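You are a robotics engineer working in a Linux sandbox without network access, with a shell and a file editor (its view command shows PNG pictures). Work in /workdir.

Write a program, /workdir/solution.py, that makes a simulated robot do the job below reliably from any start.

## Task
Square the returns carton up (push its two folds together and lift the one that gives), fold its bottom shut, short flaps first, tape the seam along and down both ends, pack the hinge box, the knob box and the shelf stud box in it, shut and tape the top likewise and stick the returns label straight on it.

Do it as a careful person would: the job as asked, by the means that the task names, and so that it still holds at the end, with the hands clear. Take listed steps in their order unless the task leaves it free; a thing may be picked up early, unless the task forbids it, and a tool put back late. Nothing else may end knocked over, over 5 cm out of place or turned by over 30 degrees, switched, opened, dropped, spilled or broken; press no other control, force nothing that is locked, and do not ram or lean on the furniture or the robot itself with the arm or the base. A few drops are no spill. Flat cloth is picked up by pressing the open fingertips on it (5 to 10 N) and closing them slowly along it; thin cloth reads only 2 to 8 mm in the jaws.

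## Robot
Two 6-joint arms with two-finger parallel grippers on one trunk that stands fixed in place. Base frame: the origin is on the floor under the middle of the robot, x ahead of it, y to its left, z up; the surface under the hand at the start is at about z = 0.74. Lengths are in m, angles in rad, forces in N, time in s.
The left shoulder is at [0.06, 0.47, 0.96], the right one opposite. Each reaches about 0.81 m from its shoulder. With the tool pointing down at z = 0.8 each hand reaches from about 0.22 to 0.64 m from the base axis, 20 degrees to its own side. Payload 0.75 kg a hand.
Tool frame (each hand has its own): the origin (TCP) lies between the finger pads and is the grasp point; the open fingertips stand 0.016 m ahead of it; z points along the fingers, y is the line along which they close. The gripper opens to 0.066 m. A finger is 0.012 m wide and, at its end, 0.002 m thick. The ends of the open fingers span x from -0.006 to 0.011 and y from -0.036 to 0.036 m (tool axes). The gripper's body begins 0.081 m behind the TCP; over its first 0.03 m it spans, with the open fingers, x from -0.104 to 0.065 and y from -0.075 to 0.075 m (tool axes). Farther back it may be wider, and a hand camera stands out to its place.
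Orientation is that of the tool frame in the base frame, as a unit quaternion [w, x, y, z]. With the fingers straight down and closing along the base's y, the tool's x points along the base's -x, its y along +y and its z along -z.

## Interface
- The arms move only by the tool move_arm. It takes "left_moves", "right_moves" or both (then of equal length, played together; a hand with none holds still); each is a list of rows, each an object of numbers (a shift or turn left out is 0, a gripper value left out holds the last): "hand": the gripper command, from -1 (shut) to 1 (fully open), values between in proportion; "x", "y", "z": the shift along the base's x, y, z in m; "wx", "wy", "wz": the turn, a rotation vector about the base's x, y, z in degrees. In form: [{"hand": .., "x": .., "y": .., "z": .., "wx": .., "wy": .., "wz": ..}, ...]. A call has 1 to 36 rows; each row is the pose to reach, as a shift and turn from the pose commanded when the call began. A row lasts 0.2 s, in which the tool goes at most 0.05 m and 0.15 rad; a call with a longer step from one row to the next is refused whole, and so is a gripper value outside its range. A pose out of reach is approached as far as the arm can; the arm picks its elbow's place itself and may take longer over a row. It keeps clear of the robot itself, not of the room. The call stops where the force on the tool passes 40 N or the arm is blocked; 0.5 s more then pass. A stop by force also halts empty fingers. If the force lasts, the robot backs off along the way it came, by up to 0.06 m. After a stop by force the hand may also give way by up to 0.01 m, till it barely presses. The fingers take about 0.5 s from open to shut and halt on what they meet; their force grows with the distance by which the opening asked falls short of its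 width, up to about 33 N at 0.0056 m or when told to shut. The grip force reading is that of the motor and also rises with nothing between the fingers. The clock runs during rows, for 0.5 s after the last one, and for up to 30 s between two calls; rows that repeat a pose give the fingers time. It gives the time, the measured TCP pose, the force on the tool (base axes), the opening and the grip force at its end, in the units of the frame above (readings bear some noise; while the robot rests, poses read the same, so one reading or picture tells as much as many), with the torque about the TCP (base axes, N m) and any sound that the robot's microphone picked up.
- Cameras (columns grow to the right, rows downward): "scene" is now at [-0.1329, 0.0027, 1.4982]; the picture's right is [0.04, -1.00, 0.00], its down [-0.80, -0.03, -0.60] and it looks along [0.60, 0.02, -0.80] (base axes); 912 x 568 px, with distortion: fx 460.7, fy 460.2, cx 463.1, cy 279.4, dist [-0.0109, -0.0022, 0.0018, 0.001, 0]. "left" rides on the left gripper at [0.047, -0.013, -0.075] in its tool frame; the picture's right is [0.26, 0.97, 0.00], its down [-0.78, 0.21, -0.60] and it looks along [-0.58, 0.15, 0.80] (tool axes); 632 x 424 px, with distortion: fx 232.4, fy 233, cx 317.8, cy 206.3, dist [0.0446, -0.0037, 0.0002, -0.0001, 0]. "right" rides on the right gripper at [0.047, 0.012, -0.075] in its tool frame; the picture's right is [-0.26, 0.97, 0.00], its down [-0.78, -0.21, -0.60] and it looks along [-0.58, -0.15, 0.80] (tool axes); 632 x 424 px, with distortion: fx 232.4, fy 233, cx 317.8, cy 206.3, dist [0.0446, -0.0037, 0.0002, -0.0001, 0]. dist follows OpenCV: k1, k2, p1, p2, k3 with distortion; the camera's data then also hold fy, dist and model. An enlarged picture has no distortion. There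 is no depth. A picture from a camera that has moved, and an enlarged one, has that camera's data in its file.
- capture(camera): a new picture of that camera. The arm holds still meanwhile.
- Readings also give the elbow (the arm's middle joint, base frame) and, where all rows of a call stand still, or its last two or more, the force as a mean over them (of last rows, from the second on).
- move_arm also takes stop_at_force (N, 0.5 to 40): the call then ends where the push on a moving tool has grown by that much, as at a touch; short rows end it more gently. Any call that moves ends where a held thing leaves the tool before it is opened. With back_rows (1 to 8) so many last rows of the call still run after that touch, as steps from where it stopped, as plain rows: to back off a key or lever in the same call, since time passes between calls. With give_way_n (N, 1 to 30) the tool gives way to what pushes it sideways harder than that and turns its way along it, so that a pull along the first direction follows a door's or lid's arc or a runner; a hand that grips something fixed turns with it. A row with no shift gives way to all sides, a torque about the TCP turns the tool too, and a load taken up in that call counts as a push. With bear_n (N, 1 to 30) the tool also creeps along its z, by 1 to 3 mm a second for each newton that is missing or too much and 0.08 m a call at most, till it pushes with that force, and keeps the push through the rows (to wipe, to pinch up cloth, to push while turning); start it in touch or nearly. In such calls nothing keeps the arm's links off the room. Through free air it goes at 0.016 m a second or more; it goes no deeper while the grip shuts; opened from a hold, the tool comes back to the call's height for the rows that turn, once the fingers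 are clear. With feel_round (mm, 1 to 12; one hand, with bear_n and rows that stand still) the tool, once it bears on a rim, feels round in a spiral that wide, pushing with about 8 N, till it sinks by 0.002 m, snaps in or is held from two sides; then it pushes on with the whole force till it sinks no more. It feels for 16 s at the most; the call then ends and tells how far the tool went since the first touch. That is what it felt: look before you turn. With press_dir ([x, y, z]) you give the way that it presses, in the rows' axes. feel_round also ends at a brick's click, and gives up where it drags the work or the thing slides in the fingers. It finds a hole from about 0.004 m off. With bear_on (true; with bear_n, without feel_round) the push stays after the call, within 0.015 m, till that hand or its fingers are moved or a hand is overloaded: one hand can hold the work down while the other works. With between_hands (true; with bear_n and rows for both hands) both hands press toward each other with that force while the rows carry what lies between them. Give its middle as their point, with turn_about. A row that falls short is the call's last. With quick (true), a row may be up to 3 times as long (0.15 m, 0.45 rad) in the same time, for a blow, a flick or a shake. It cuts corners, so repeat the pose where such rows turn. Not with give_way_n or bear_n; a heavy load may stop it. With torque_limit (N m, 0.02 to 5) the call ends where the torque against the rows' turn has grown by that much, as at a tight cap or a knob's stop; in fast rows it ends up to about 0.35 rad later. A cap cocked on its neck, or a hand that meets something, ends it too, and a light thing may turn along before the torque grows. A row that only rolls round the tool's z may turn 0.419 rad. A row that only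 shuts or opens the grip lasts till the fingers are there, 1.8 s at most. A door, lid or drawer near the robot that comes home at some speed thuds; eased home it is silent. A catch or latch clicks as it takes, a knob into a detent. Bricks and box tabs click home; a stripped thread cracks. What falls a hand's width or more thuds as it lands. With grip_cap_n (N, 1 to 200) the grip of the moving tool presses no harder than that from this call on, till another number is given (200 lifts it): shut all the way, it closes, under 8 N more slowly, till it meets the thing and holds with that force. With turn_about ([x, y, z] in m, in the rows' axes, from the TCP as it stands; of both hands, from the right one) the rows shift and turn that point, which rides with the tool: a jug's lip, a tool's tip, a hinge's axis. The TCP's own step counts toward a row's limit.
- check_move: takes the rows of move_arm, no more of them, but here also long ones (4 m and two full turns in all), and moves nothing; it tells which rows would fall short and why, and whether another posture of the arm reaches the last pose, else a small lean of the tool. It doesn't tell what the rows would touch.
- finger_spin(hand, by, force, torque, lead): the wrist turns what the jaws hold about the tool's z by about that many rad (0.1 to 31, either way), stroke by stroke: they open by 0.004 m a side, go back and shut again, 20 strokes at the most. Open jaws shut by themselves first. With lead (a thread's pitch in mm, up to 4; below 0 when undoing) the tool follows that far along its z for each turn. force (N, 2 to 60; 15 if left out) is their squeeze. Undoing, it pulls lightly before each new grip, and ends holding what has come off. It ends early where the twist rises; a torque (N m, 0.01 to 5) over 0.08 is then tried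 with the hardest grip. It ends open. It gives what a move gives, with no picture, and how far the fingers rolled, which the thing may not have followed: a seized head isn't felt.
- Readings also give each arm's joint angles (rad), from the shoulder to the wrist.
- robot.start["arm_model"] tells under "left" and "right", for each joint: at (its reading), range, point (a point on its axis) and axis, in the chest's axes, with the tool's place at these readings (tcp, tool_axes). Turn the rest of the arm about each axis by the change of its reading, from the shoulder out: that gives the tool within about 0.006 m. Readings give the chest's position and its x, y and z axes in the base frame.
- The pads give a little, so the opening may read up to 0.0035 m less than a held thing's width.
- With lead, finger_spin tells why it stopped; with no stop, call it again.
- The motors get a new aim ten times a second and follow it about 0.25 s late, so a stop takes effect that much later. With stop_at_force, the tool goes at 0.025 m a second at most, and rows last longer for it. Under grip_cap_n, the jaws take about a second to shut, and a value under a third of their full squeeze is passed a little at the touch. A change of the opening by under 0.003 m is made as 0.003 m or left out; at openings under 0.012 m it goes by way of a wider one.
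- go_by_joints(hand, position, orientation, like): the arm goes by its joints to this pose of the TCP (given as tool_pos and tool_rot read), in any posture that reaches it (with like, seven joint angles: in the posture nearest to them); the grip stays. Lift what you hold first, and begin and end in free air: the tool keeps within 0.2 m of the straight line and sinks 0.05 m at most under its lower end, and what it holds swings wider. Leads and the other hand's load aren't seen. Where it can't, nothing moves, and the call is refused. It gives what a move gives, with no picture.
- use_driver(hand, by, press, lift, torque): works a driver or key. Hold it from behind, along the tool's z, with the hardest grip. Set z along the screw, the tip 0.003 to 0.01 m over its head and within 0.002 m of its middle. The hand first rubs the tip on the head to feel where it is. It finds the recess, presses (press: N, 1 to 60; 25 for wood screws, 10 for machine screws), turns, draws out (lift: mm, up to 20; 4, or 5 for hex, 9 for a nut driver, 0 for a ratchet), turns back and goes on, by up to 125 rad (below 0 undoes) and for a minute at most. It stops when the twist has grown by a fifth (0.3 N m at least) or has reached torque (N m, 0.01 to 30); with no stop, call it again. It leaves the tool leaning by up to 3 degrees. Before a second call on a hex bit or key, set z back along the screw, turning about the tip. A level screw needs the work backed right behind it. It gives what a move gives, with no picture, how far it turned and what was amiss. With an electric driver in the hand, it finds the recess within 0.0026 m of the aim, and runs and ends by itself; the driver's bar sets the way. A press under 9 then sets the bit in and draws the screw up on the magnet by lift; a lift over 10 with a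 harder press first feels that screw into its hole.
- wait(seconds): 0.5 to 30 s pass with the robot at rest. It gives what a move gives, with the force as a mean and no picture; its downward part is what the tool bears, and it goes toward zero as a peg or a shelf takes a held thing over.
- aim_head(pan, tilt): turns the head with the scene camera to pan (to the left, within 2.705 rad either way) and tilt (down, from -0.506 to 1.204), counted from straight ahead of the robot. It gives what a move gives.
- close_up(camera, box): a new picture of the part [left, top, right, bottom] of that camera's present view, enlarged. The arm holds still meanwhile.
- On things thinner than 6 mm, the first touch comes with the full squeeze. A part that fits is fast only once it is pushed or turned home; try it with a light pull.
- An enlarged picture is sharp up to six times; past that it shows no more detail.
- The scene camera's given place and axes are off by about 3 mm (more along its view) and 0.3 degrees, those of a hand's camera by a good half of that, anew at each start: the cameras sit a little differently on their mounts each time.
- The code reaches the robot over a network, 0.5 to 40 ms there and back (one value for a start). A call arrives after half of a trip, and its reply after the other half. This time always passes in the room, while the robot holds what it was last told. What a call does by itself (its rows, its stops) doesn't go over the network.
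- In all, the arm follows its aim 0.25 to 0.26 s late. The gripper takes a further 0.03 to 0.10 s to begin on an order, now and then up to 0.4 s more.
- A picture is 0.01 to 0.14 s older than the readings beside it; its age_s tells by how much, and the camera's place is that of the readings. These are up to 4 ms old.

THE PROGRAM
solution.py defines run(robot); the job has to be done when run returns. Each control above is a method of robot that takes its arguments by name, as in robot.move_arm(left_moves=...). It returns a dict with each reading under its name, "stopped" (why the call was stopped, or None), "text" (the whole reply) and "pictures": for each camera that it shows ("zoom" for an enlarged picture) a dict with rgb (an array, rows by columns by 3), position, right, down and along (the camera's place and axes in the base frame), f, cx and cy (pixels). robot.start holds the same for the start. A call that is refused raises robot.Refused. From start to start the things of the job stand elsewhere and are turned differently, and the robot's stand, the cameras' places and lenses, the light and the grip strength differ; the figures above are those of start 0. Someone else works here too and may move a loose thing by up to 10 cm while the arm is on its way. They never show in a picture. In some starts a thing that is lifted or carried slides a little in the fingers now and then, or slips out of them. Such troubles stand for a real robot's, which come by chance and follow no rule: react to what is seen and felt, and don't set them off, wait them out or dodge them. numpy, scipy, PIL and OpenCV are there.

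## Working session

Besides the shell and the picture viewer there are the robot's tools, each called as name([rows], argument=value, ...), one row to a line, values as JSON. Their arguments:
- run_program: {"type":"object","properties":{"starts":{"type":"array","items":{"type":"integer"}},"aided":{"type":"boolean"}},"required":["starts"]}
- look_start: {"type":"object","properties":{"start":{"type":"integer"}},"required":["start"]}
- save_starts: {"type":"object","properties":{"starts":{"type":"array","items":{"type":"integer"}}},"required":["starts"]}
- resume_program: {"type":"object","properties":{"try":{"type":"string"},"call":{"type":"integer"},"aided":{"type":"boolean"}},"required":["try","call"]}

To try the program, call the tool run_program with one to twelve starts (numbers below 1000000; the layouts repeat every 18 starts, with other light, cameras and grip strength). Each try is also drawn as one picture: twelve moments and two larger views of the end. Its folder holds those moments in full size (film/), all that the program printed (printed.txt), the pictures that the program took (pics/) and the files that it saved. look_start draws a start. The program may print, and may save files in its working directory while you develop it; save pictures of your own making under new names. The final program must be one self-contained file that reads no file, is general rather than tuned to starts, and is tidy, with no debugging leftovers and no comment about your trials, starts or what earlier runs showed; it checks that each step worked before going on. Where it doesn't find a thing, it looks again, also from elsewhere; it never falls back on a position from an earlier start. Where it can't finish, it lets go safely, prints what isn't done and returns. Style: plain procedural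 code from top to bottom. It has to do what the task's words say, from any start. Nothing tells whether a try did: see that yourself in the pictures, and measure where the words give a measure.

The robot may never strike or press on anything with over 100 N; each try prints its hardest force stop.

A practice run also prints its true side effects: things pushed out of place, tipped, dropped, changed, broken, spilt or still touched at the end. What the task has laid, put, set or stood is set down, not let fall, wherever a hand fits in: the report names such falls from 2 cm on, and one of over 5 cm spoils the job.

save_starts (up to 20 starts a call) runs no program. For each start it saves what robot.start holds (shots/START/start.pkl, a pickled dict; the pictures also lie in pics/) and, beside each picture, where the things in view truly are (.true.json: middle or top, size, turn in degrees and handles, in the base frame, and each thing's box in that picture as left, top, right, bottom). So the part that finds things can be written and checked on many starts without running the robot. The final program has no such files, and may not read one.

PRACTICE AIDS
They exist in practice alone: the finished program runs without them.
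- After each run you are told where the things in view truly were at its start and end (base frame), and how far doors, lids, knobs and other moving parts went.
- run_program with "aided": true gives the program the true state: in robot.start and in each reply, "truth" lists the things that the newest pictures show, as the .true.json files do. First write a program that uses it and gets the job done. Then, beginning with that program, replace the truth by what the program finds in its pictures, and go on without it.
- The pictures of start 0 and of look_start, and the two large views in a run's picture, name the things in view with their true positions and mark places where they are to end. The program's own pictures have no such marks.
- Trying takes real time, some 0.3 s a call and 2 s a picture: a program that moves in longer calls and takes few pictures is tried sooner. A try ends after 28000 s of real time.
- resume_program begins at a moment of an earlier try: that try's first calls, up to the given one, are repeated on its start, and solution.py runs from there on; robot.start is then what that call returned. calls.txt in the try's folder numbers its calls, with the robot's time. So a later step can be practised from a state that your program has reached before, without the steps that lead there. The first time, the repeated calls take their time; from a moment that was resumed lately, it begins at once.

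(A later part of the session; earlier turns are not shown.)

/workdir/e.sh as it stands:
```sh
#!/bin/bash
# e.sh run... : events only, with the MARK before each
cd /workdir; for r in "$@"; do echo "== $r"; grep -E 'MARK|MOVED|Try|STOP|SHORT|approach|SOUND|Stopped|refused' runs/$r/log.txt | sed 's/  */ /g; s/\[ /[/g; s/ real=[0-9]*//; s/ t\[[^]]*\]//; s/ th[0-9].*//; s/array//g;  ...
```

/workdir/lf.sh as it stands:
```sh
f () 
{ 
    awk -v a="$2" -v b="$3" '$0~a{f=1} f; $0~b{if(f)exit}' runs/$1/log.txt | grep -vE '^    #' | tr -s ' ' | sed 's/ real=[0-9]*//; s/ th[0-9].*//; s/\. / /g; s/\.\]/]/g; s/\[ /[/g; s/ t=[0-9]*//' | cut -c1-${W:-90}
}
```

```bash
cd /workdir && cat src/z_run.py src/k_label.py src/j_pack.py src/e_find.py
```

```text
# ------------------------------------------------------------------ the job

def back_out(hand):
    """Lifts the hand a little; near the carton, so far that it and its load are clear of any flap."""
    points = hand_points([aim(hand)], S['load'][hand])[0]
    near = points[distance(points * FLAT, S['blocks'].get('carton', [])) < 0.03, 2]
    rise = max(S['carton'][0][2] + 0.135 - near.min(), 0.05) if len(near) else 0.05
    move(**{hand: raised(hand, aim(hand), rise)}, speed=0.12)


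def let_go(hands=HANDS):
    """Lays down what the hands still hold, opens them and brings them to rest."""
    call('wait', seconds=1.5)
    for hand in hands:
        held = S['busy'][hand]
        if held == 'tape gun' and opening(hand) > 0.01 or held in BOXES and opening(hand) > 0.022:
            back_out(hand)
            try:
                put_gun_back() if held == 'tape gun' else put_box_back(hand)
                continue
            except RuntimeError:
                if S['busy'][hand] and opening(hand) > 0.01:
                    take_stock([hand], True)
                    press([hand], 0.006, 0.3)
        S['busy'][hand], S['load'][hand] = None, ()
        if held != 'seam':
            grip([hand], max(jaws(opening(hand) + 0.02), 0))
    for hand in hands:
        back_out(hand)
    stand_clear(hands)


def persist(action, *arguments, hands=HANDS):
    """Runs an action that starts from what it sees; after trouble, lets go and runs it anew, three times in all."""
    for _ in range(2):
        try:
            return action(*arguments)
        except RuntimeError as trouble:
            print('Trying again, because', trouble)
            let_go(hands)
    return action(*arguments)


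def square_up():
    persist(push_folds)
    persist(stand_up)
    persist(make_square)


def shut_bottom():
    if S['flaps'][1] < 70:
        lay_short_flaps()
    if S['flaps'][1] < 90:
        arrange(to_fold_short, [-90])
        sink_short_flaps()
    arrange(to_shut(BOTTOM_UP), SEAM_YAWS)
    fold_long()


def pack():
    clear_boxes(-0.01)
    persist(turn_over)
    persist(spread_flaps)
    for name, along, above in PACKING:
        persist(pack_box, name, along, above)


def shut_top():
    if S['flaps'][1] < 90:
        if S['flaps'][0] > -30:
            spread_flaps()
        fold_short()
    fold_long()


def label():
    persist(take_label)
    stick_label()


def run(robot):
    start_up(robot)
    steps = [('finding the things', get_bearings), ('clearing the table', clear_boxes),
             ('squaring the carton up', square_up), ('folding its bottom shut', lambda: persist(shut_bottom)),
             ('taping its bottom', tape_seam), ('packing the boxes', pack),
             ('folding its top shut', lambda: persist(shut_top)), ('taping its top', tape_seam), ('labelling it', label)]
    try:
        while steps:
            steps[0][1]()
            del steps[0]
        print('The carton is packed, taped and labelled.')
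    except RuntimeError as trouble:
        print('Stopped, because %s. Not done: %s.' % (trouble, ', '.join(what for what, _ in steps)))
        try:
            let_go()
        except RuntimeError as trouble:
            print('The hands are not at rest, because', trouble)


# --------------------------------------------------------------- the label

def label_ways():
    """The ways of pinching the label and peeling it off that suit the left arm, the straightest first."""
    ways = [[at_feeder(S['label'], along + 0.005 * S['misses']['label'], above, pitch, swerve) for along, above in (
        (-0.025, 0.008), (0.015, -0.001), (0.009, 0.004), (-0.004, 0.028), (-0.034, 0.12))]
        for swerve in (0, -15, 15) for pitch in (25, 35, 45)]
    margins = [ease('left', way, obstacles('feeder', 'carton'))[0] for way in ways]
    return [way for way, room in zip(ways, margins) if room > min(0.008, max(margins) - 0.004)]


def take_label():
    """Pinches the label's free end, peels it off its feeder and brings it over the carton."""
    stand_clear()
    label = see_label()
    O, yaw = arrange(to_label, SEAM_YAWS)
    stand_clear(['right'])
    ways = label_ways()
    way = ways[easiest('left', ways, obstacles('feeder'), 0.012)[1]]
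    travel(left=way[0])
    move(left=way[1], speed=0.05)
    settle(['left'])
    grip(['left'], -1)
    S['busy']['left'], S['load']['left'] = 'label', [vec(x, y * z, z) for x in (-0.04, 0.04) for y in (-0.2, 0.2) for z in (0.02, 0.11)]
    move(left=[gripping(pose, -1) for pose in way[2:]], speed=0.04)
    swerve = wrap(bearing(way[0][1][:, 2]) - label[1])
    travel(left=holding_label(label_spot(O, yaw) - heading(yaw) * 0.055 + Z * 0.085, yaw + swerve, 20, -1))
    left_behind = find_label(look_close(label[0], 0.3))
    if left_behind and np.linalg.norm(left_behind[0] - label[0]) < 0.11:
        S['misses']['label'] += 1
        raise RuntimeError('the fingers have missed the label')


def stick_label():
    """Lays the label on the lid, aligned by sight, sticks its far end down, lets go and presses it on all along."""
    follow_carton()
    O, yaw = S['carton']
    u, n, spot = heading(yaw), heading(yaw + 90), label_spot(O, yaw)
    nudge(['left'], -Z * 0.074, speed=0.05)
    for _ in range(2):
        middle, lies = find_laid_label(look_close(spot, 0.22), spot) or (spot, yaw)
        if abs(lies - yaw) < 3.5 and abs((spot - middle) @ n) < 0.007:
            break
        (p, R, _), aslant = aim('left'), turn(Z, yaw - lies)
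        pose = middle + n * ((spot - middle) @ n) + aslant @ (p - middle), aslant @ R, None
        move(left=[aim('left', Z * 0.06), shifted(pose, Z * 0.06), pose], speed=0.05)
    travel(right=dabbing(spot + u * 0.04 + Z * 0.025, yaw))
    require(press(['right'], 0.012), 'the fingertip has missed the label')
    grip(['left'], -0.6)
    p, R, _ = aim('left')
    move(left=[(p + (Z * 0.003 - u * 0.014) * k, turn(n, 5 * k) @ R, None) for k in (1, 2, 3)], speed=0.04)
    S['busy']['left'], S['load']['left'] = None, ()
    nudge(['left'], Z * 0.06, speed=0.06)
    stand_clear(['left'])
    for along in (0.02, 0, -0.02, -0.04, 0.05):
        move(right=[aim('right', Z * 0.05), dabbing(spot + u * along + Z * 0.012, yaw)], speed=0.1)
        press(['right'], 0.012)
    nudge(['right'], Z * 0.07)
    stand_clear(['right'])
    O, yaw = see_standing()
    found = find_laid_label(look_close(lid(O), 0.26), label_spot(O, yaw))
    require(found, 'the label is not on the carton')
    require(abs(wrap(found[1] - yaw, 180)) < 10, 'the label has gone on crooked')


# ---------------------------------------------------------------- packing

def turn_over():
    """Lifts the carton between the hands, rolls it upright and sets it down where it is to be packed."""
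    if S['carton'][0][2] == BOTTOM_UP:
        goal, goal_yaw, _ = choose(to_pack, SEAM_YAWS, S['carton'][0], obstacles('carton'))
        O, yaw = arrange(to_lift, [goal_yaw])
        way = flipping(O, yaw, goal + TOP, goal_yaw, -0.016)
        approach(*rolling_over(O, yaw, 180, 0.03, -10))
        require(move_both(way[:1], speed=0.04), 'the hands have caught on the carton')
        require(move_both(way[1:-2], speed=0.08, spin=29), 'the carton has caught on something')
        S['flaps'] = 0, 0
        note_carton(goal + TOP, goal_yaw, standing_panels(UPRIGHT, 0, 0, 0, 90, 0, 0, 0, 0))
        if move_both(way[-2:-1], speed=0.07):
            move_both(way[-1:], speed=0.04)
        require(move_both(releasing(*S['carton']), speed=0.08), 'a hand has caught on something')
    O, yaw = see_standing()
    if len(find_tape(look_close(O + Z * 0.1, 0.26), at_height(O, BOTTOM_UP), yaw)[0]) < 4:
        S['carton'], S['flaps'] = (at_height(O, BOTTOM_UP), yaw), (90, 90)
        raise RuntimeError('the carton has not turned over')


def pack_box(name, along, above):
    see_box(name)
    for _ in range(3):
        if box_grasp('left', *S[name], obstacles(name))[0] > 0.002 or not shift_box(name):
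            break
    take_box('left', name, box_grasp('left', *S[name], obstacles(name))[1])
    O, yaw = see_standing()
    way = entering(O, yaw)
    travel(left=way[0])
    require(move(left=way[1:] + [in_carton(O, yaw, along / 2, 0.085)], speed=0.12), 'the %s has slipped' % name)
    settle(['left'])
    move(left=in_carton(O, yaw, along, 0.045 + above / 2), speed=0.08)
    settle(['left'])
    set_down('left', in_carton(O, yaw, along, above))
    move(left=[in_carton(O, yaw, along, 0.045 + above / 2), in_carton(O, yaw, along / 2, 0.085)], speed=0.14)
    shows = box_inside(look('left'), name, O, yaw)
    move(left=way[::-1], speed=0.14)
    require(shows > 0.06, 'the %s is not in the carton' % name)


# ---------------------------------------------------------- keeping track

def face(pan, tilt=0.9):
    if S.get('gaze') != (pan, tilt):
        call('aim_head', pan=pan, tilt=tilt)
        S['gaze'] = pan, tilt
    return look()


def search(what, finder):
    """Looks for a thing from the head; if need be with the empty hands out of the way and from other angles."""
    found = finder(face(-0.1))
    if found:
        return found
    stand_clear([hand for hand in HANDS if not S['busy'][hand]])
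    for gaze in ((-0.1, 0.95), (-0.5, 0.9), (0.3, 0.9), (-0.1, 0.7)):
        found = finder(face(*gaze))
        if found:
            face(-0.1)
            return found
    raise RuntimeError('I cannot find ' + what)


def see(what, finder, place):
    """Finds a thing in an enlarged view of where it was, else by a search."""
    if what in S:
        found = finder(look_close(place(S[what]), 0.3))
        if found and np.linalg.norm(place(found) - place(S[what])) < 0.06:
            S[what] = found
            return found
    found = search('the ' + what, finder)
    S[what] = finder(look_close(place(found), 0.3)) or found
    return S[what]


def box_block(name, centre, yaw):
    return block(centre, yaw, *BOXES[name][1:3], TABLE + BOXES[name][3])


def see_box(name):
    """Finds a box from the head or, where something hides it, with the left hand's camera."""
    try:
        see(name, lambda picture: find_box(picture, name), lambda found: found[0])
    except RuntimeError:
        S[name] = peer_for_box(name)
    S['blocks'][name] = [box_block(name, *S[name])]
    return S[name]


def peer_for_box(name):
    last = [S[name][0]] if name in S else []
    for spot in last + [vec(x, y, 0) for y in (0.3, 0.1, -0.1) for x in (0.3, 0.5)]:
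        way = unit((spot - shoulder('left')) * FLAT)
        pose = raised('left', tip_at(at_height(spot, 0.96) - way * 0.06, leaning(way, 10), 1), 0.01)
        if ease('left', [pose], obstacles())[0] > 0:
            travel(left=pose, exact=False)
            found = find_box(look('left'), name)
            if found:
                return found
    raise RuntimeError('I cannot find the ' + name)


def see_label():
    centre, yaw = see('label', find_label, lambda found: found[0])
    S['blocks']['feeder'] = [block(centre + heading(yaw) * 0.026, yaw, 0.12, 0.118, LABEL_HEIGHT),
                             block(centre, yaw, LABEL_LONG, LABEL_WIDE, LABEL_HEIGHT)]
    return centre, yaw


def see_gun():
    found = see('tape gun', find_gun, lambda found: lying_gun(*found)[0])
    middle, R = lying_gun(*found)
    S['blocks']['gun'] = [block(middle + R @ spot, found[2], length, width, TABLE + 0.058) for spot, length, width in (
        (ROLL, 0.1, 0.1), (vec(-0.09, -0.0175, 0), 0.13, 0.024), (vec(0.11, -0.035, 0), 0.09, 0.06))]
    return found


def note_carton(O, yaw, shape):
    """Notes where the carton is; shape holds the corners of its panels for a carton over the origin along x."""
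    size = np.ptp(shape, axis=(0, 1))
    S['carton'], S['carton shape'] = (O, yaw), shape
    S['blocks']['carton'] = [block(O, yaw, size[0], size[1], shape[..., 2].max() + 0.004)]


def see_carton(parts, z, rest=(), steps=(), stiffness=0.0):
    """Finds the carton by a model of it; gives the model's values after x, y and yaw."""
    O, yaw = S['carton']

    def finder(picture):
        values, match = find_carton(picture, parts, (O[0], O[1], yaw, *rest), (0.01, 0.01, 4, *steps), stiffness)
        return match > 0.82 and list(values)

    x, y, yaw, *rest = finder(look_close(at_height(O, z + 0.03), 0.46)) or search('the carton', finder)
    note_carton(vec(x, y, z), yaw, parts(0, 0, 0, *rest))
    return rest


def follow_carton():
    """Notes where the carton is now, unless the hands hide it. Gives how far it has shifted and turned."""
    (O, yaw), shape = S['carton'], S['carton shape']
    (x, y, now), match = find_carton(look_close(O + Z * 0.03, 0.46), lambda x, y, yaw: shape @ turn(Z, yaw).T + (x, y, 0),
                                     (O[0], O[1], yaw), (0.01, 0.01, 4))
    if match > 0.82:
        note_carton(vec(x, y, O[2]), now, shape)
    return np.linalg.norm(S['carton'][0] - O), abs(S['carton'][1] - yaw)


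def approach(left=None, right=None):
    """Brings the hands up to the carton as it was last seen, and makes sure that it has not been moved meanwhile."""
    travel(left, right)
    shift, turned = follow_carton()
    require(shift < 0.016 and turned < 8, 'the carton has been moved')


def see_flat():
    see_carton(lambda x, y, yaw: lying_panels(x, y, yaw, 2), TABLE)
    return S['carton']


def see_tube(skew):
    """Finds the carton on its feet with all flaps open; gives the angle between its walls and its short flaps' bends."""
    skew, *flaps = see_carton(lambda *values: standing_panels(BOTTOM_UP, *values), BOTTOM_UP, (skew, 0, 0, 0, 0),
                              (8, 10, 10, 10, 10), vec(0, 0, 0, 0, 1, 1, 1, 1) * 0.001)
    return skew, flaps[2:]


def see_standing():
    """Finds the squared carton, whose upper flaps stand about as noted (long ones, short ones)."""
    z, (long, short) = S['carton'][0][2], S['flaps']
    if min(long, short) >= 90:
        see_carton(lambda x, y, yaw: standing_panels(z, x, y, yaw, 90, 90, 90, 90, 90), z)
    else:
        see_carton(lambda x, y, yaw, *flaps: standing_panels(z, x, y, yaw, 90, *flaps), z, (long, long, short, short),
                   (10, 10, 10, 10), vec(0, 0, 0, 1, 1, 1, 1) * 0.001)
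    return S['carton']


def survey():
    stand_clear()
    S['near edge'], S['left edge'], S['blocks']['leaflet'], S['drawings'] = search('the table', find_table)
    see_label()
    see_gun()
    for name in BOXES:
        see_box(name)
    card = search('the carton', lambda picture: patches(morph(picture['card'], cv2.MORPH_OPEN, 3), 1))[0]
    S['carton'] = on_level(S['scene view'], middle_of(card), TABLE), -90
    see_flat()
    see_flat()


def adopt(offsets):
    S['eye offsets'] = offsets[:6]
    for hand, (azimuth, upper, elbow, *wrist) in zip(HANDS, offsets[6:].reshape(2, 6)):
        S['joint offsets'][hand] = vec(azimuth, upper, upper + elbow, *wrist)


def calibrate():
    """Shows the fingertips to the head in many poses, and finds from that how its camera and the joints are off."""
    adopt(np.zeros(18))
    sightings = []
    for stance in ((0.38, 0.4, -70, 10, 0), (0.36, 0.34, 30, 10, 0), (0.36, 0.36, -120, 35, 0), (0.46, 0.3, -130, 20, -60),
                   (0.46, 0.16, -100, 35, 0), (0.42, 0.1, -120, 40, -45), (0.42, 0.1, -90, 60, 0), (0.36, 0.1, -90, 65, 80),
                   (0.4, 0.1, -60, 45, 45), (0.36, 0.1, -90, 15, 0)):
        poses = {hand: showing(hand, *stance) for hand in HANDS if ease(hand, [showing(hand, *stance)], obstacles())[0] > 0.01}
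        if poses:
            travel(**poses, exact=False)
        for hand in poses:
            picture = look_close(as_read(hand)[0], 0.2)
            for side in (1, -1):
                pixel = find_fingertip(picture, as_read(hand), side)
                if pixel is not None:
                    camera = {key: picture[key] for key in ('position', 'right', 'down', 'along', 'f', 'cx', 'cy')}
                    sightings.append((hand, as_read(hand), side, camera, pixel))
    require(min(sum(seen[0] == hand for seen in sightings) for hand in HANDS) > 4, 'I cannot see my fingertips')
    usual = np.r_[0.003, 0.003, 0.007, np.radians([0.3, 0.3, 0.3] + [0.4, 0.4, 0.4, 2, 2, 3] * 2)]

    def misfit(shares):
        adopt(shares * usual)
        misses = []
        for hand, pose, side, camera, pixel in sightings:
            p, R, _ = offset(hand, pose)
            miss = (project(true_view(camera, 'scene'), p + R @ (FINGERTIP * (1, side, 1))) - pixel) / camera['f'] / 0.002
            misses.append(miss / np.sqrt(1 + np.linalg.norm(miss) / 2))
        return np.concatenate(misses + [shares])

    adopt(least_squares(misfit, np.zeros(18), max_nfev=15).x * usual)


def get_bearings():
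    persist(survey)
    persist(calibrate)
    persist(survey)
    plan_work()
```

```bash
cd /workdir && cat src/h_tape.py src/i_tape.py; python3 tools/ed.py close_in push_folds to_square margin choose suits plan_work
```

```text
# ---------------------------------------------------------------- the tape

def gun_way(gun):
    """The margin of the way of rolling this gun upright that suits the right arm best, and that way."""
    ways = [rolling_up(gun, swerve) for swerve in (-30, -45, -15, -60, 0)]
    room, best = easiest('right', ways, obstacles('gun'))
    return room, ways[best]


def carry_gun(poses, **options):
    require(move(right=poses, **options) and opening('right') > 0.01, 'the tape gun has slipped or caught')


def grip_gun(gun, pose):
    """Grips the handle of the lying gun in a pose, once the hand's camera has shown that the gun is still there."""
    travel(right=gripping(shifted(pose, Z * 0.07), 0.6))
    found = find_gun(look('right'))
    require(not found or same_lie(found, gun, 0.02, 9), 'the tape gun has been moved')
    move(right=shifted(gripping(pose, 0.6), Z * 0.032), speed=0.1)
    settle(['right'])
    require(lower('right', pose, 0.018), 'a finger has landed on the tape gun')
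    grip(['right'], -1)
    require(0.011 < opening('right') < 0.024, 'the fingers have missed the handle of the tape gun')
    del S['blocks']['gun']


def same_lie(a, b, shift, turned):
    """Whether the gun lies on the same side in both places, and no more than this shifted and turned."""
    return a[3] == b[3] and np.hypot(a[0] - b[0], a[1] - b[1]) < shift and abs(wrap(a[2] - b[2])) < turned


def hang_gun(goal):
    """Lifts the gun by the end of its handle, so that it swings down, and lays it at goal, on either side."""
    gun = see_gun()
    ways = [hanging(gun, (goal[0], goal[1], goal[2] + askew, goal[3]), side, lean)
            for askew in (0, 16, -16) for lean in (0, 20, -20) for side in (1, -1)]
    room, best = easiest('right', ways, obstacles('gun'))
    require(room > -0.005, 'the tape gun lies out of reach')
    way = ways[best]
    grip_gun(gun, way[0])
    S['busy']['right'] = 'hanging gun'
    carry_gun(way[1:3], speed=0.1)
    S['load']['right'] = (drum(-Z * 0.17, 0.07, 0.26) @ way[2][1])
    travel(right=way[3])
    for pose in way[4:]:
        carry_gun(pose, speed=0.07)
        require(lag('right')[2] > -0.02, 'the tape gun does not lie down')
    grip(['right'], 0.6)
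    S['busy']['right'], S['load']['right'] = None, ()
    nudge(['right'], Z * 0.08)
    stand_clear(['right'])
    return see_gun()


def ready_gun():
    """Finds the gun and, if it has fallen badly, brings it back. Where somebody else has moved it, that is its place."""
    before, gun = S['tape gun'], see_gun()
    if 'gun home' not in S or not S['gun astray'] and not same_lie(before, gun, 0.02, 9):
        S['gun home'] = gun
    home = S['gun home']
    for _ in range(3):
        if not same_lie(gun, home, 0.03, 24) and not (same_lie(gun, home, 1, 60) and gun_way(gun)[0] > 0):
            S['gun astray'] = True
            gun = hang_gun(home)
    require(gun[3] == home[3], 'the tape gun does not turn over')
    return gun


def take_gun():
    S['gun in hand'] = GUN_AS_TAKEN
    gun = ready_gun()
    way = gun_way(gun)[1]
    grip_gun(gun, way[0])
    S['busy']['right'], S['load']['right'], S['gun astray'] = 'tape gun', gun_load(), True
    carry_gun(way[1:], spin=24)


def put_gun_back():
    for again in (False, True, True):
        if again:
            take_gun()
        S['gun in hand'] = GUN_AS_TAKEN
        way = gun_way(S['gun home'])[1]
        travel(right=way[-1])
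        carry_gun([shifted(pose, Z * 0.002) for pose in way[-2::-1]], speed=0.08, spin=24)
        grip(['right'], 0.4)
        S['busy']['right'], S['load']['right'] = None, ()
        nudge(['right'], Z * 0.08)
        stand_clear(['right'])
        S['gun astray'] = not same_lie(see_gun(), S['gun home'], 0.03, 20)
        if not S['gun astray']:
            return
    raise RuntimeError('the tape gun is not back in its place')


def roller_point():
    p, R, _ = measured('right')
    return p + R @ roller_in_hand()


def twist():
    """The torque that the roller's load puts on the grip: above zero on the lid, below zero on the far wall."""
    return S['reading']['right_ft_torque'] @ heading(S['carton'][1] + 90)


def sight_gun(touching=False):
    """Measures from the head how far aside the gun hangs in the hand; with the roller on the lid, also where it is."""
    p, R, _ = measured('right')
    offset, in_hand = gun_in_hand()
    picture, n = look_close(p + R @ offset, 0.36), heading(S['carton'][1] + 90)
    found = find_hanging_gun(picture, p + R @ offset, R @ in_hand)
    require(found, 'the tape gun is not in the hand')
    seen, hangs = found
    level = lid(S['carton'][0])[2] + 0.012 if touching else roller_point()[2]
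    shift = on_level(picture, project(picture, seen), level) - roller_point()
    roller = roller_point() + n * (shift @ n) + Z * shift[2]
    S['gun in hand'] = R.T @ (roller - hangs @ ROLLER - p), R.T @ hangs
    S['load']['right'] = gun_load()


def land_roller():
    """Presses the roller on the far half of the seam, and learns from that where it really is."""
    travel(right=taping(*S['carton'], 0.07, 0.055))
    sight_gun()
    carry_gun(taping(*S['carton'], 0.07, 0.035), speed=0.1)
    settle(['right'])
    for _ in range(30):
        if twist() > ROLLING_TWIST - 0.07 or force('right')[2] > 12:
            return sight_gun(touching=True)
        carry_gun(aim('right', -Z * np.clip(0.02 * (ROLLING_TWIST - twist()), 0.003, 0.006)), speed=0.05)
    raise RuntimeError('the roller has not met the lid')


def tape_top(first, last):
    """Rolls along the seam out to first and back to last, with an even push, and steers the roller as it goes."""
    O, yaw = S['carton']
    u, n = heading(yaw), heading(yaw + 90)
    land_roller()
    landed = lag('right')
    for along, way in ((first, 1), (last, -1)):
        for _ in range(16):
            miss, given = lid(O) + u * along - roller_point(), lag('right') - landed
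            lacking = min(0.015 * (ROLLING_TWIST - twist()), 0.012 + given[2], 0.004)
            if miss @ u * way < 0.004 or miss[2] > (-0.004 if way > 0 else 0.004) or abs(given @ u) > 0.025:
                break
            carry_gun(aim('right', -Z * lacking + n * 0.6 * (miss @ n) + u * np.clip(miss @ u, -0.012, 0.012)), speed=0.05)
    carry_gun(aim('right', Z * 0.075 - (lag('right') - landed) * FLAT), speed=0.1)


def press_wall(unloaded, load, down):
    """Presses the roller on the far wall until the twist has grown by load or the grip gives, and rolls it down.

    The arm gives most across its own length, so the push is aimed that way lest the roller drift aside.
    """
    O, yaw = S['carton']
    u, n, soft = heading(yaw), heading(yaw + 90), heading(bearing(roller_point() - shoulder('right')) + 90)
    push = -(soft * (soft @ u) + 0.2 * u) / ((soft @ u) ** 2 + 0.2)
    sinking, gripped = False, opening('right')
    for _ in range(40):
        miss, borne = lid(O) - Z * 0.006 - n * 0.002 - roller_point(), unloaded - twist()
        if opening('right') - gripped > (0.0028 if sinking else 0.0015) or miss @ u > -0.07:
            load = min(load, borne)
        sinking = sinking or borne > load - 0.05
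        if sinking and miss[2] > down:
            break
        step = push * np.clip(0.02 * (load - borne), -0.002, 0.005) if sinking or borne > 0.17 else -u * 0.005
        carry_gun(aim('right', step + n * 0.4 * (miss @ n) + Z * (-0.005 if sinking else 0.5 * miss[2])), speed=0.05)


def tape_wall():
    """Backs the carton with the left hand and tapes its far wall.

    The gun leans so that its weight adds to the push, which a weak grip alone could not bear. It may swing
    aside in the fingers as it meets the wall, so it is sighted again after a first light push.
    """
    O, yaw = S['carton']
    land_roller()
    carry_gun([taping(O, yaw, *spot) for spot in ((0.07, 0.045), (0.146, 0.04, WALL_TILT))], speed=0.1)
    if S['busy']['left']:
        nudge(['left'], Z * 0.05)
        S['busy']['left'] = None
    travel(left=backing(O, yaw, 0.02))
    move(backing(O, yaw, -0.002), taping(O, yaw, 0.146, -0.006, WALL_TILT), speed=0.08)
    settle(['right'])
    clear, unloaded = aim('right'), twist()
    press_wall(unloaded, 0.55, -1)
    follow_carton()
    sight_gun()
    n = heading(S['carton'][1] + 90)
    aside = (lid(S['carton'][0]) - roller_point()) @ n
    if abs(aside) > 0.006:
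        carry_gun([clear, shifted(clear, n * aside)], speed=0.08)
    press_wall(unloaded, WALL_TWIST, 0.038)
    S['trim']['right'] = Z * GUN_SAG, S['trim']['right'][1]
    carry_gun([taping(O, yaw, *spot) for spot in ((0.15, -0.04, WALL_TILT), (0.15, 0.05, WALL_TILT), (0.08, 0.08, 95))], speed=0.1)
    move(left=[backing(O, yaw, 0.015), shifted(backing(O, yaw, 0.015), Z * 0.06)], speed=0.1)


def tape_gaps():
    """Looks at the seam: the places along its top that lack tape, and whether the near wall has its tape."""
    O, yaw = S['carton']
    return find_tape(look_close(lid(O) - heading(yaw) * 0.025, 0.29), O, yaw)


def tape_half(gaps, wall):
    """Tapes gaps in the far half of the seam, while the left hand holds the carton, and if asked the far wall."""
    if S['busy']['left']:
        nudge(['left'], -Z * max(0.018 + lag('left')[2], 0), speed=0.05)
    elif gaps:
        hold_carton()
    take_gun()
    follow_carton()
    for beyond in (0.007, 0.013, 0.019):
        if gaps:
            tape_top(max(gaps) + beyond, min(gaps) - beyond / 2)
            O, yaw = S['carton']
            carry_gun(shifted(taping(O, yaw, 0.1, 0.07), -heading(yaw + 90) * 0.08))
            follow_carton()
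            gaps[:] = [along for along in tape_gaps()[0] if along > 0]
    require(len(gaps) < 3, 'the tape does not take')
    if wall:
        tape_wall()
    put_gun_back()


def hold_carton():
    approach(left=holding_seam(*see_standing(), 0.025))
    require(press(['left'], 0.018), 'the left hand has missed the carton')
    S['busy']['left'] = 'seam'


def tape_seam():
    """Tapes the far half, turns the carton end for end and goes on so, until both ends have been seen taped."""
    far_wall, far_gaps = False, list(SEAM_SPOTS[5:])
    for _ in range(11):
        if far_gaps or not far_wall:
            persist(tape_half, far_gaps, not far_wall, hands=['right'])
            let_go(['left'])
        stand_clear()
        see_standing()
        gaps, near_wall = tape_gaps()
        if far_wall and near_wall and not gaps:
            return
        arrange(to_tape(S['carton'][0][2]), SEAM_YAWS, 180)
        far_wall, far_gaps = near_wall, [-along for along in gaps if along < 0]
    raise RuntimeError('the tape has gaps')
def close_in(u):
    """The right fingertips skim the table, where they would jam, and push the carton against the left ones, which stay on it."""
    floor = measured('right')[0][2] + 0.00005 * force('right')[2]
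    for _ in range(36):
        height = measured('right')[0][2] - floor
        if height < 0.0005 or force('right')[2] > 12:
            step = Z * 0.002
        elif lag('right') @ u > -0.013 and force('right') @ u < 14:
            step = Z * 0.6 * (0.002 - height) + relief('right', 8) - u * 0.004
        else:
            return
        move(aim('left', relief('left', 9)), aim('right', step), speed=0.03)
    raise RuntimeError('the fingertips have not met the folds')

def push_folds():
    """Pushes the two folds together and lifts the right one, until the carton opens into a tube."""
    place_flat()
    F, yaw = S['carton']
    u = heading(yaw)
    approach(*[shifted(pose, Z * 0.028) for pose in at_folds(F, yaw, 0.014)])
    require(press(HANDS, 0.005, hardest=11), 'the fingertips have not met the table')
    close_in(u)
    move(right=aim('right', Z * 0.085 - u * 0.016), speed=0.06)
    span = fold_span()
    for _ in range(24):
        if fold_span() < span - 0.01 or not move(aim('left', relief('left', 12)), aim('right', Z * 0.001 - u * 0.004), speed=0.012):
            break
    require(fold_span() < span - 0.006, 'the folds do not give')
    move(aim('left', (0.008 - lag('left') @ u) * u), aim('right', (-0.012 - lag('right') @ u) * u), speed=0.05)
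    (left, R, _), (right, _, _) = measured('left'), measured('right')
    F = at_height(left + R @ TIP + u * 0.185, TABLE)
    F += heading(yaw + 90) * ((right - left) @ heading(yaw + 90))
    retrim('left', aim('left')[0] - at_folds(F, yaw, 0)[0][0])
    S['trim']['right'] = -u * 0.008, S['trim']['right'][1]
    require(move_both([at_folds(F, yaw, 0, skew) for skew in (42, 55, 70, 80, 88)], speed=0.05), 'the walls do not rise')
    call('wait', seconds=20)
    move(aim('left', Z * 0.05 - u * 0.04), [at_folds(F, yaw, 0.005, skew)[1] for skew in (70, 55)]
         + [at_folds(F, yaw, 0.04, 45)[1]], speed=0.08)
    S['carton'] = F, yaw
    require(see_lying(0) > 28, 'the carton has stayed flat')

def to_square(yaw):
    left, right = zip(at_folds(LYING, yaw, 0.022), at_folds(LYING, yaw, 0, 40), at_folds(LYING, yaw, 0, 88))
    pinch = on_flap(upper_hinge(LYING, yaw, 48), yaw, 45, 0.6)
    return left, right + (pinch, shifted(pinch, -0.03 * pinch[1][:, 2])), footprint(yaw, 0.185, 0.125), 0.06

def margin(needs, yaw, blocks, places):
    left, right, solid, setback, *passages = needs(yaw)
    margins = [clearance(np.array(solid), blocks, places), places[:, 0] - S['near edge'] - setback]
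    if passages:
        carton = [block(TOP, yaw, 2 * HALF_LONG, 2 * HALF_WIDE, lid(TOP)[2])]
        margins.append(np.max([clearance(hand_points(way).reshape(-1, 3), carton, -places) for way in passages], axis=0))
    return np.min(margins + [ease(hand, poses, blocks, places) for hand, poses in zip(HANDS, (left, right)) if poses], axis=0)

def choose(needs, yaws, here, blocks):
    """The place near here and the heading that suit a step best, and the margin that they leave."""
    best = None
    for rank, yaw in enumerate(yaws):
        margins = margin(needs, yaw, blocks, PLACES)
        scores = np.minimum(margins, 0.025) - 0.05 * np.linalg.norm(PLACES - here * FLAT, axis=1) - 0.001 * rank
        if best is None or scores.max() > best[0]:
            best = scores.max(), PLACES[scores.argmax()], yaw, margins[scores.argmax()]
    return best[1:]

def suits(needs, O, yaw, best):
    """Whether the step can as well be done where the carton is."""
    return margin(needs, yaw, obstacles('carton'), (O * FLAT)[None])[0] > min(0.012, best - 0.006)

def plan_work():
    """Notes the room that the work on the carton will take, so that the boxes can be kept out of it."""
    blocks = obstacles('carton', *BOXES)
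    here, yaw = S['carton']
    cloud = []
    for needs, yaws in ((to_square, (-90, -80, -100)), (to_stand, [-90]), (to_fold_short, [-90]),
                        (to_turn(BOTTOM_UP, False), [0]), (to_shut(BOTTOM_UP), SEAM_YAWS),
                        (to_turn(BOTTOM_UP, True), [0]), (to_pack, SEAM_YAWS)):
        here, yaw, _ = choose(needs, yaws, here, blocks)
        left, right, solid, _ = needs(yaw)
        cloud += [here + solid, here + hand_points(list(left) + list(right)).reshape(-1, 3)]
    S['work room'] = np.vstack(cloud)
    S['packing place'] = here, yaw
```

```bash
cd /workdir && cat src/c_poses.py | sed -n 1,267p
```

```text
# ------------------------------------------------------ poses for the steps
# Each function gives poses, or (left, right) pairs of them, for a carton whose middle is at O and whose seam
# has the heading yaw. The same poses serve to choose the places to work at and to do the work.

def dragging(hand, point, lean, swerve=0):
    """Shut fingertips on a point, leaning out from the shoulder."""
    return tip_at(point, leaning(heading(bearing(point - shoulder(hand)) + swerve), lean), -1, TIP_EDGE)


def showing(hand, x, y, way, lean, roll):
    """Open fingers over the table, side on to the head."""
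    side = SIDE[hand]
    return tip_at(vec(x, y * side - 0.05, 0.875), leaning(heading(way * side), lean) @ turn(Z, roll * side), 1)


def on_box(centre, way, lean, above, grip):
    """Fingers astride a box whose length lies along way."""
    return tip_at(at_height(centre, TABLE + 0.015 + above) + way * 0.017, leaning(way, lean), grip)


def at_folds(F, yaw, gap, skew=0):
    """Open fingertips against the two folds of the lying carton, whose walls stand at skew."""
    u, share = heading(yaw), max(skew - 25, 0) / 65
    return (tip_at(F - u * (0.185 + gap), leaning(u, 45 + 5 * share), 1),
            tip_at(F + u * (0.035 + gap + 0.15 * cos(skew)) + Z * 0.15 * sin(skew), leaning(-u, 30 + 25 * share), 1))


def on_flap(hinge, yaw, rise, grip):
    """Pinches a flap that points from its hinge toward the robot, risen by some degrees."""
    along = Z * sin(rise) - heading(yaw + 90) * cos(rise)
    return hinge + along * 0.055, axes(-along, heading(yaw)), grip


def upper_hinge(F, yaw, skew):
    """Where the upper bottom flap of the lying tube is hinged."""
    return F + heading(yaw) * (0.15 * cos(skew) - 0.075) - heading(yaw + 90) * 0.05 + Z * (0.004 + 0.15 * sin(skew))


def standing_up(O, skew):
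    """Carries the upper bottom flap of the lying tube up and over, so that it comes to stand around O."""
    height = 0.15 * sin(skew)
    feet = at_height(O, TABLE) - X * height / 2 - Y * 0.04 * cos(skew)
    radius, last = np.hypot(0.175, height), np.degrees(np.arctan2(0.175, -height))
    return [on_flap(feet + (Z * sin(a) - X * cos(a)) * radius, -90, rise, -1)
            for a, rise in zip(np.linspace(75, last, 5), np.linspace(75, 88, 5))]


def short_flap_pinch(O, yaw, skew, lean, grip, bends=(0, 0)):
    """Fingers astride both short flaps of the standing tube, which are bent inward by some degrees."""
    u, e = heading(yaw), heading(yaw + skew)
    pair = []
    for s, bend in zip((-1, 1), bends):
        out = np.cross(e, Z) * s
        along = Z * cos(lean) + out * sin(lean)
        pair.append((O + u * s * 0.1115 - e * 0.015 + Z * 0.048 + (Z * cos(bend) - out * sin(bend)) * 0.055,
                     turn(np.cross(e, along), 22) @ axes(-along, -e), grip))
    return pair


def folding(O, way, half, angle, radius, lean):
    """Open fingers on the backs of two facing flaps that stand at an angle; way runs from the left to the right one."""
    spot = vec(-0.006 + 0.017 * np.clip((angle - 30) / 50, 0, 1), 0, 0.016)
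    return [tip_at(O + Z * 0.05 - inward * half + (inward * sin(angle) + Z * cos(angle)) * radius
                   + (Z * sin(angle) - inward * cos(angle)) * 0.0035, leaning(inward, lean), 1, spot)
            for inward in (way, -way)]


def first_folds(O, yaw):
    return [folding(O - Z * 0.002, heading(yaw), 0.11, *stage) for stage in (
        (-25, 0.062, 38), (15, 0.062, 38), (35, 0.06, 38), (55, 0.055, 38), (75, 0.05, 38), (110, 0.042, 38),
        (138, 0.04, 32))]


def deep_folds(O, yaw):
    """Shut fingertips push the short flaps on, down between the standing long ones and out toward their walls."""
    u, n = heading(yaw), heading(yaw + 90)
    return [[tip_at(O + Z * 0.0475 + n * 0.03 - inward * 0.11 + (inward * sin(angle) + Z * cos(angle)) * radius
                    + (Z * sin(angle) - inward * cos(angle)) * 0.005, axes(n * 0.32 + inward * slant - Z, -n), -1)
             for inward in (u, -u)] for angle, radius, slant in (
        (40, 0.055, 0.35), (70, 0.05, 0.35), (95, 0.047, 0.32), (120, 0.043, 0.24), (145, 0.04, 0.12), (170, 0.04, 0.03))]


def closing(O, yaw, angle, backer=None):
    """Open fingers on the backs of both long flaps; a backer stays against its wall instead."""
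    return [folding(O + Z * 0.001 + heading(yaw) * 0.01, heading(yaw - 90), 0.075,
                    *((0, -0.015, 45) if hand == backer else (angle, 0.064 - angle * 1e-4, 55)))[i]
            for i, hand in enumerate(HANDS)]


def turning(O, yaw, corner, gap, shut=True):
    """Open fingers astride two opposite corners; corner is the heading in which the left one of these points.

    The hands lie flatter and lower on a carton that is not shut, to keep off its standing flaps.
    """
    u, n, out = heading(yaw), heading(yaw + 90), heading(corner)
    lean, height = (38, 0.025) if shut else (58, -0.005)
    swerve = np.clip(90 - corner, -28, 28)
    spot = u * HALF_LONG * np.sign(out @ u) + n * HALF_WIDE * np.sign(out @ n) + out * gap - heading(corner - swerve) * 0.033
    way, middle = heading(corner + swerve), O + Z * height
    return tip_at(middle + spot, leaning(-way, lean), 1), tip_at(middle - spot, leaning(way, lean), 1)


def turning_round(O, shut=True):
    """The ends of the strokes that turn the carton all the way round."""
    return [turning(O, corner - side, corner, 0.02, shut) for corner in (44, 136) for side in (45, 135)]


def lid(O):
    """The middle of the carton's shut upper face."""
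    return O + Z * 0.055


def on_lid(O, yaw, along, across, above, hand, grip):
    """Fingertips on the shut long flaps, reaching in from the hand's side."""
    n = heading(yaw + 90)
    return tip_at(lid(O) + heading(yaw) * along + n * across + Z * above, leaning(-n * SIDE[hand], 58), grip, TIP_EDGE)


def holding_seam(O, yaw, above):
    """The left fingers come down along the swing of their flap, lie across the near half of the seam and keep both flaps down."""
    return on_lid(O, yaw, -0.071, max(0.4 * above - 0.029, -0.021), above, 'left', 0)


def backing(O, yaw, gap):
    """The open left fingertips stand behind the near wall, opposite the tape gun's roller."""
    u = heading(yaw)
    return tip_at(lid(O) - u * (HALF_LONG + gap) - Z * 0.03, leaning(u, 28), 1, vec(-0.006, 0, 0.016))


def gun_axes(yaw, tilt):
    nose = heading(yaw) * cos(tilt) - Z * sin(tilt)
    top = heading(yaw) * sin(tilt) + Z * cos(tilt)
    return np.column_stack([nose, top, np.cross(nose, top)])


def gun_in_hand():
    """The gun's middle and axes in the right tool's frame."""
    return S['gun in hand']


def roller_in_hand():
    offset, in_hand = gun_in_hand()
    return offset + in_hand @ ROLLER


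def gun_load():
    offset, in_hand = gun_in_hand()
    return offset + np.vstack([gun_parts()['roll'][::3], gun_parts()['roller'][::5]]) @ in_hand.T


def holding_gun(point, R, spot=ROLLER):
    """The right hand's pose that gives the gun the axes R and puts a spot of it on a point."""
    offset, in_hand = gun_in_hand()
    return tip_at(point, R @ in_hand.T, -1, offset + in_hand @ spot)


def rolling_up(gun, swerve):
    """From the gun on its side, the right hand rolls it upright on its nose, and lifts it."""
    middle, R = lying_gun(*gun)
    nose, upright = middle + R @ NOSE, gun_axes(swerve, 40)
    return ([holding_gun(nose + Z * 0.005 * min(share * 10, 1), part_turn(R, upright, share), NOSE)
             for share in np.linspace(0, 0.7, 8)] + [holding_gun(nose + vec(-0.05, 0, 0.08), upright, NOSE)])


def hanging(gun, goal, side, lean):
    """The right hand lifts the gun by its handle's end, and lowers it at goal so that its nose trails and it lies down."""
    (middle, R), (there, Q) = lying_gun(*gun), lying_gun(*goal)
    down = leaning(Q[:, 0] * side * gun[3] * goal[3], 0)
    return ([(middle + R @ GUN_END + Z * up, leaning(R[:, 0] * side, lean), -1) for up in (-0.005, 0.15, 0.31)]
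            + [(there + Q @ (GUN_END + X * on) + Z * up, turn(np.cross(Q[:, 0], Z), tilt) @ down, -1) for on, up, tilt in (
                (0.2, 0.3, 0), (0.2, 0.29, 40), (0.13, 0.262, 40), (0.06, 0.24, 40), (-0.02, 0.19, 35), (-0.02, 0.12, 20), (0, 0, 0))])


def taping(O, yaw, along, above, tilt=96):
    """The gun, nose down, with its roller's axle this far along the seam and over the lid.

    At the usual tilt the push on the lid shows as a torque on the grip, but not as one that pries it open.
    """
    return holding_gun(lid(O) + heading(yaw) * along + Z * above, gun_axes(yaw, tilt))


def rolling_over(O, yaw, roll, gap, pitch, lean=62):
    """The left fingertips are the pivot; the open right hand rolls the carton by the other long wall.

    Only the very ends of the fingers grip on card, so the right hand has to stay nearly square to the wall.
    """
    n, up = heading(yaw + 90), Z * cos(roll) + heading(yaw) * sin(roll)
    R, middle = axes(n * cos(pitch) - up * sin(pitch), -up * cos(pitch) - n * sin(pitch)), O + up * 0.016
    return (tip_at(middle + n * (HALF_WIDE + gap) + Z * 0.004, leaning(heading(yaw * 0.5 - 80), lean), -1),
            tip_at(middle - n * (HALF_WIDE + gap), R, 1, vec(0.002, 0, 0.016)))


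def flipping(start, yaw, end, end_yaw, gap=0):
    high = at_height(start, 0.945), at_height(end, 0.935)
    return ([rolling_over(start, yaw, 180, gap, -10)]
            + [rolling_over(high[0] + (high[1] - high[0]) * k, yaw + (end_yaw - yaw) * k, 180 - 180 * k, gap, 6 * k - 3)
               for k in np.linspace(0, 1, 13)]
            + [rolling_over(end + Z * 0.02, end_yaw, 0, gap, 5, 48), rolling_over(end, end_yaw, 0, gap, 7, 46)])


def releasing(O, yaw):
    return [rolling_over(O + Z * up, yaw, 0, gap, pitch, 46) for up, gap, pitch in ((0.003, 0.014, 8), (0.03, 0.032, 14), (0.14, 0.05, 40))]


def beside(O, yaw, across, above, lean):
    """Open fingertips at both sides of the seam."""
    n = heading(yaw + 90)
    return [tip_at(O + Z * above + n * s * across, leaning(-n * s, lean), 1) for s in (1, -1)]


def spreading(O, yaw):
    return [beside(O, yaw, *stage) for stage in (
        (0.04, 0.15, 45), (0.04, 0.103, 42), (0.09, 0.098, 40), (0.115, 0.078, 35), (0.12, 0.053, 32), (0.117, 0.03, 30))]


def in_carton(O, yaw, along, above, across=0):
    """The left hand with a box across the open carton, this far above its floor; near an end it leans off the flap."""
    n = heading(yaw + 90)
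    middle = O + heading(yaw) * along + n * (across - 0.003)
    p, R, _ = on_box(middle, -n, 16, 0.007 + above, None)
    lean = turn(n, 600 * (np.clip(along, -0.027, 0.027) - along))
    return at_height(middle, p[2]) + lean @ ((p - middle) * FLAT), lean @ R, None


def entering(O, yaw):
    """The left hand brings a box in over the spread long flap, between the standing short ones."""
    return [in_carton(O, yaw, 0, above, across) for above, across in ((0.175, 0.2), (0.17, 0.07), (0.125, 0))]


def short_folds(O, yaw):
    """Shut fingertips reach in from the sides: the left behind the near flap, the right behind the far one."""
    u = heading(yaw)
    stages = [(angle, np.interp(angle, (50, 130), (0.058, 0.046)), np.interp(angle, (0, 140), (45, 20)))
              for angle in (-30, *range(0, 161, 10))]
    return [[tip_at(O + Z * 0.0475 - inward * 0.11 + (inward * sin(angle) + Z * cos(angle)) * radius
                    + (Z * sin(angle) - inward * cos(angle)) * 0.006, leaning(heading(yaw + way), lean), -1)
             for inward, way in ((u, -65), (-u, 82))] for angle, radius, lean in stages]


def long_folds(O, yaw):
    """The long flaps are started from outside, those of the top from below, as they have been spread."""
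    start = ([closing(O, yaw, -45)] if O[2] == BOTTOM_UP else
             [beside(O, yaw, *stage) for stage in ((0.175, 0.06, 55), (0.135, 0.068, 55), (0.11, 0.098, 55))])
    return start + [closing(O, yaw, angle) for angle in range(0, 33, 4)]


def holding_label(point, yaw, pitch, grip):
    """The left hand, closing up and down, with its fingers pitched down along the heading yaw."""
    z = heading(yaw) * cos(pitch) - Z * sin(pitch)
    return point, axes(z, heading(yaw + 90)), grip


def at_feeder(label, along, above, pitch, swerve):
    """Half open fingertips, one over the other, this far in from the label's free end."""
    centre, yaw = label
    R = holding_label(centre, yaw + swerve, pitch, None)[1]
    return tip_at(centre + heading(yaw) * (along - LABEL_LONG / 2) + Z * above, R, 0.4)


def label_spot(O, yaw):
    return lid(O) + heading(yaw + 90) * 0.03


def dabbing(point, yaw):
    return tip_at(point, leaning(heading(yaw + 90), 30), -1, TIP_EDGE)
```

```bash
cd /workdir && ./e.sh 147_start27 147_start9 147_start35 147_start43 147_start46 147_start34
```

```text
== 147_start27
[247:drag_flat] TRY the carton has stayed flat
[373:drag_flat]  MOVED #421 label feeder [-17. 12. 0.] -12 hand 0.14
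[1095:pack_box]  MOVED #1104 hinge box [13. 0. 0.] -1 hand 0.17
 MOVED #1104 knob box [13. 1. 0.] -1 hand 0.15
 MOVED #1104 shelf stud box [12. 2. 0.] -1 hand 0.15
[1795:take_gun]  SHORT #1812 left (row 1: the arm would meet the robot's body; short by 0.005 m and 0.017 rad)
the robot refused go_by_joints: it found no way there; nothing moved
[2394:arrange] Stopped, because the tape has gaps. Not done: taping its top, labelling it.
== 147_start9
[242:drag_flat] TRY the carton has stayed flat
[1121:fold_short]  MOVED #1176 returns carton [30. 26. 0.] 2 hand 0.56
TRY a long flap has sprung up
[1603:arrange]  SHORT #1605 left (row 15: the arm would meet the robot's body; short by 0.004 m and 0.052 rad)
 SHORT #1609 left (row 1: the arm would meet the robot's body; short by 0.004 m and 0.035 rad)
 STOP #1611 row 1 (left hand): the arm was blocked (hand on the robot's body)
 SHORT #1611 left (row 1: the arm would meet the robot's body; short by 0.006 m and 0.0 rad)
[1616:take_label] Stopped, because the label is not on the carton. Not done: labelling it.
== 147_start35
[1333:take_label] Stopped, because the label has gone on crooked. Not done: labelling it.
== 147_start43
[86:shift_box]  MOVED #88 knob box [45. 26. 0.] 1 hand 0.06
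 MOVED #105 knob box [28. 15. 0.] 1 hand 0.03
[173:shift_box]  MOVED #189 shelf stud box [-35. 6. 0.] 1 hand 0.04
[937:pack_box] TRY I cannot find the carton
TRY I cannot find the carton
Stopped, because I cannot find the carton. Not done: packing the boxes, folding its top shut, taping its top, labelling it.
 STOP #1052 row 3 (left hand): the held thing left the tool
== 147_start46
[100:shift_box]  MOVED #114 hinge box [-36. 1. 0.] 0 hand 0.05
[866:pack_box]  MOVED #868 hinge box [38. -71. 0.] -1 hand 0.08
TRY the hinge box is not under the hand
[1040:take_gun]  STOP #1042 row 6 (right hand): the held thing left the tool
TRY the tape gun is not in the hand
TRY the tape gun lies out of reach
Stopped, because the tape gun lies out of reach. Not done: taping its top, labelling it.
== 147_start34
[87:shift_box]  MOVED #100 hinge box [33. -29. 0.] -1 hand 0.06
[130:shift_box]  STOP #145 row 4 (left hand): the held thing left the tool
TRY the shelf stud box has slipped
 MOVED #165 shelf stud box [18. 65. 0.] 2 hand 0.05
TRY the shelf stud box is not under the hand
[1162:take_gun] TRY the tape gun is not in the hand
```

```bash
cd /workdir && . ./lf.sh; W=110 f 147_start43 'MARK 937' 'Trying' | tail -32; cat dev/pv.py dev/ld.py; ls runs/147_start43/pics | sed -n '1,1000p' | awk -F_ '$1>0' | tail -40 | tr '\n' ' '
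```

```text
MARK 937 pack_box O[0.448 0.023 0.792] y162.0 t[-0 -0 1]
 inside h[21 -4 25] 0 t5 s[-50 -1 21] 1 t0
 knob box #938 [0.595 0.321] 30 err [8 -3] -0.9
 took knob box [0 16 0] #952 l[0.59 0.326 0.799] lag[9 -7 17] F[-1 0 -3] o44 r[0.408 -0.127 0.948] lag[2 -4 8]
 box-tip [10 5 -9] 2
Trying again, because I cannot find the carton
import sys,pickle,glob,cv2,numpy as np
# pv.py cols width run:n run:n ...  -> m.png
cols,w=int(sys.argv[1]),int(sys.argv[2]); ims=[]; cache={}
for a in sys.argv[3:]:
    run,ns=a.split(':')
    if run not in cache: cache[run]=pickle.load(open(sorted(glob.glob('runs/%s*'%run))[0]+'/pics.pkl','rb'))
    for n in ns.split(','):
        it=min(cache[run],key=lambda p:abs(p[0]-int(n)))
        im=cv2.imdecode(it[1]['rgb'],1)[...,::-1]; im=cv2.resize(im,(w,int(w*im.shape[0]/im.shape[1])),interpolation=cv2.INTER_AREA).copy()
        cv2.putText(im,'%s #%d'%(run,it[0]),(4,14),0,0.45,(0,0,255),1); ims.append(im)
h=max(i.shape[0] for i in ims); ims=[np.pad(i,((0,h-i.shape[0]),(0,0),(0,0))) for i in ims]
while len(ims)%cols: ims.append(ims[0]*0)
cv2.imwrite('m.png',np.vstack([np.hstack(ims[i:i+cols]) for i in range(0,len(ims),cols)]))
import pickle,sys,re,glob
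exec(''.join(open(f).read() for f in sorted(glob.glob('/workdir/src/*.py'))))
np.set_printoptions(precision=3,suppress=True,linewidth=190)
def load(run):
    """[(call, picture as the program saw it, truth, state, reading)]"""
    out=[]
    for n,pic,T,s,r in pickle.load(open(sorted(glob.glob('/workdir/runs/'+run+'*'))[0]+'/pics.pkl','rb')):
        out.append((n,pic,T,s,r))
    return out
def ready(item):
    n,pic,T,s,r=item; S.update({'eye offsets':np.zeros(6),'joint offsets':{h:np.zeros(6) for h in HANDS}}); S.update(s); S['reading']=r
    p=dict(pic,rgb=cv2.imdecode(pic['rgb'],1)); cam='scene'
    if p['rgb'].shape[0]==424 and p['f']<300: cam=min(HANDS,key=lambda h:np.linalg.norm(vec(*r[h+'_tool_pos'])-p['position']))
    p=true_view(p,cam)
    if 'dist' not in p: p.update(rgb=cv2.resize(p['rgb'],None,fx=.5,fy=.5,interpolation=cv2.INTER_AREA),f=p['f']/2,cx=p['cx']/2-.25,cy=p['cy']/2-.25)
    w=s.get(cam+' wood')
    if w is None: w=wood_colour(p,at_height(measured(cam)[0],TABLE)+np.stack(np.meshgrid(*[np.arange(-.15,.15,0.005)]*2,0),-1)[:,:,0])
    return sort_colours(p,w)
def pic(run,n): 
    it=[i for i in load(run) if i[0]==n][0]; return ready(it),it[2]
899_zoom.json 899_zoom.png 900_scene.json 900_scene.png 904_zoom.json 904_zoom.png 908_zoom.json 908_zoom.png 912_left.json 912_left.png 915_left.json 915_left.png 923_zoom.json 923_zoom.png 924_scene.json 924_scene.png 944_left.json 944_left.png 946_zoom.json 946_zoom.png 950_left.json 950_left.png 953_left.json 953_left.png 961_zoom.json 961_zoom.png 962_scene.json 962_scene.png 981_left.json 981_left.png 983_zoom.json 983_zoom.png 987_left.json 987_left.png 990_left.json 990_left.png 998_zoom.json 998_zoom.png 999_scene.json 999_scene.png 
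```

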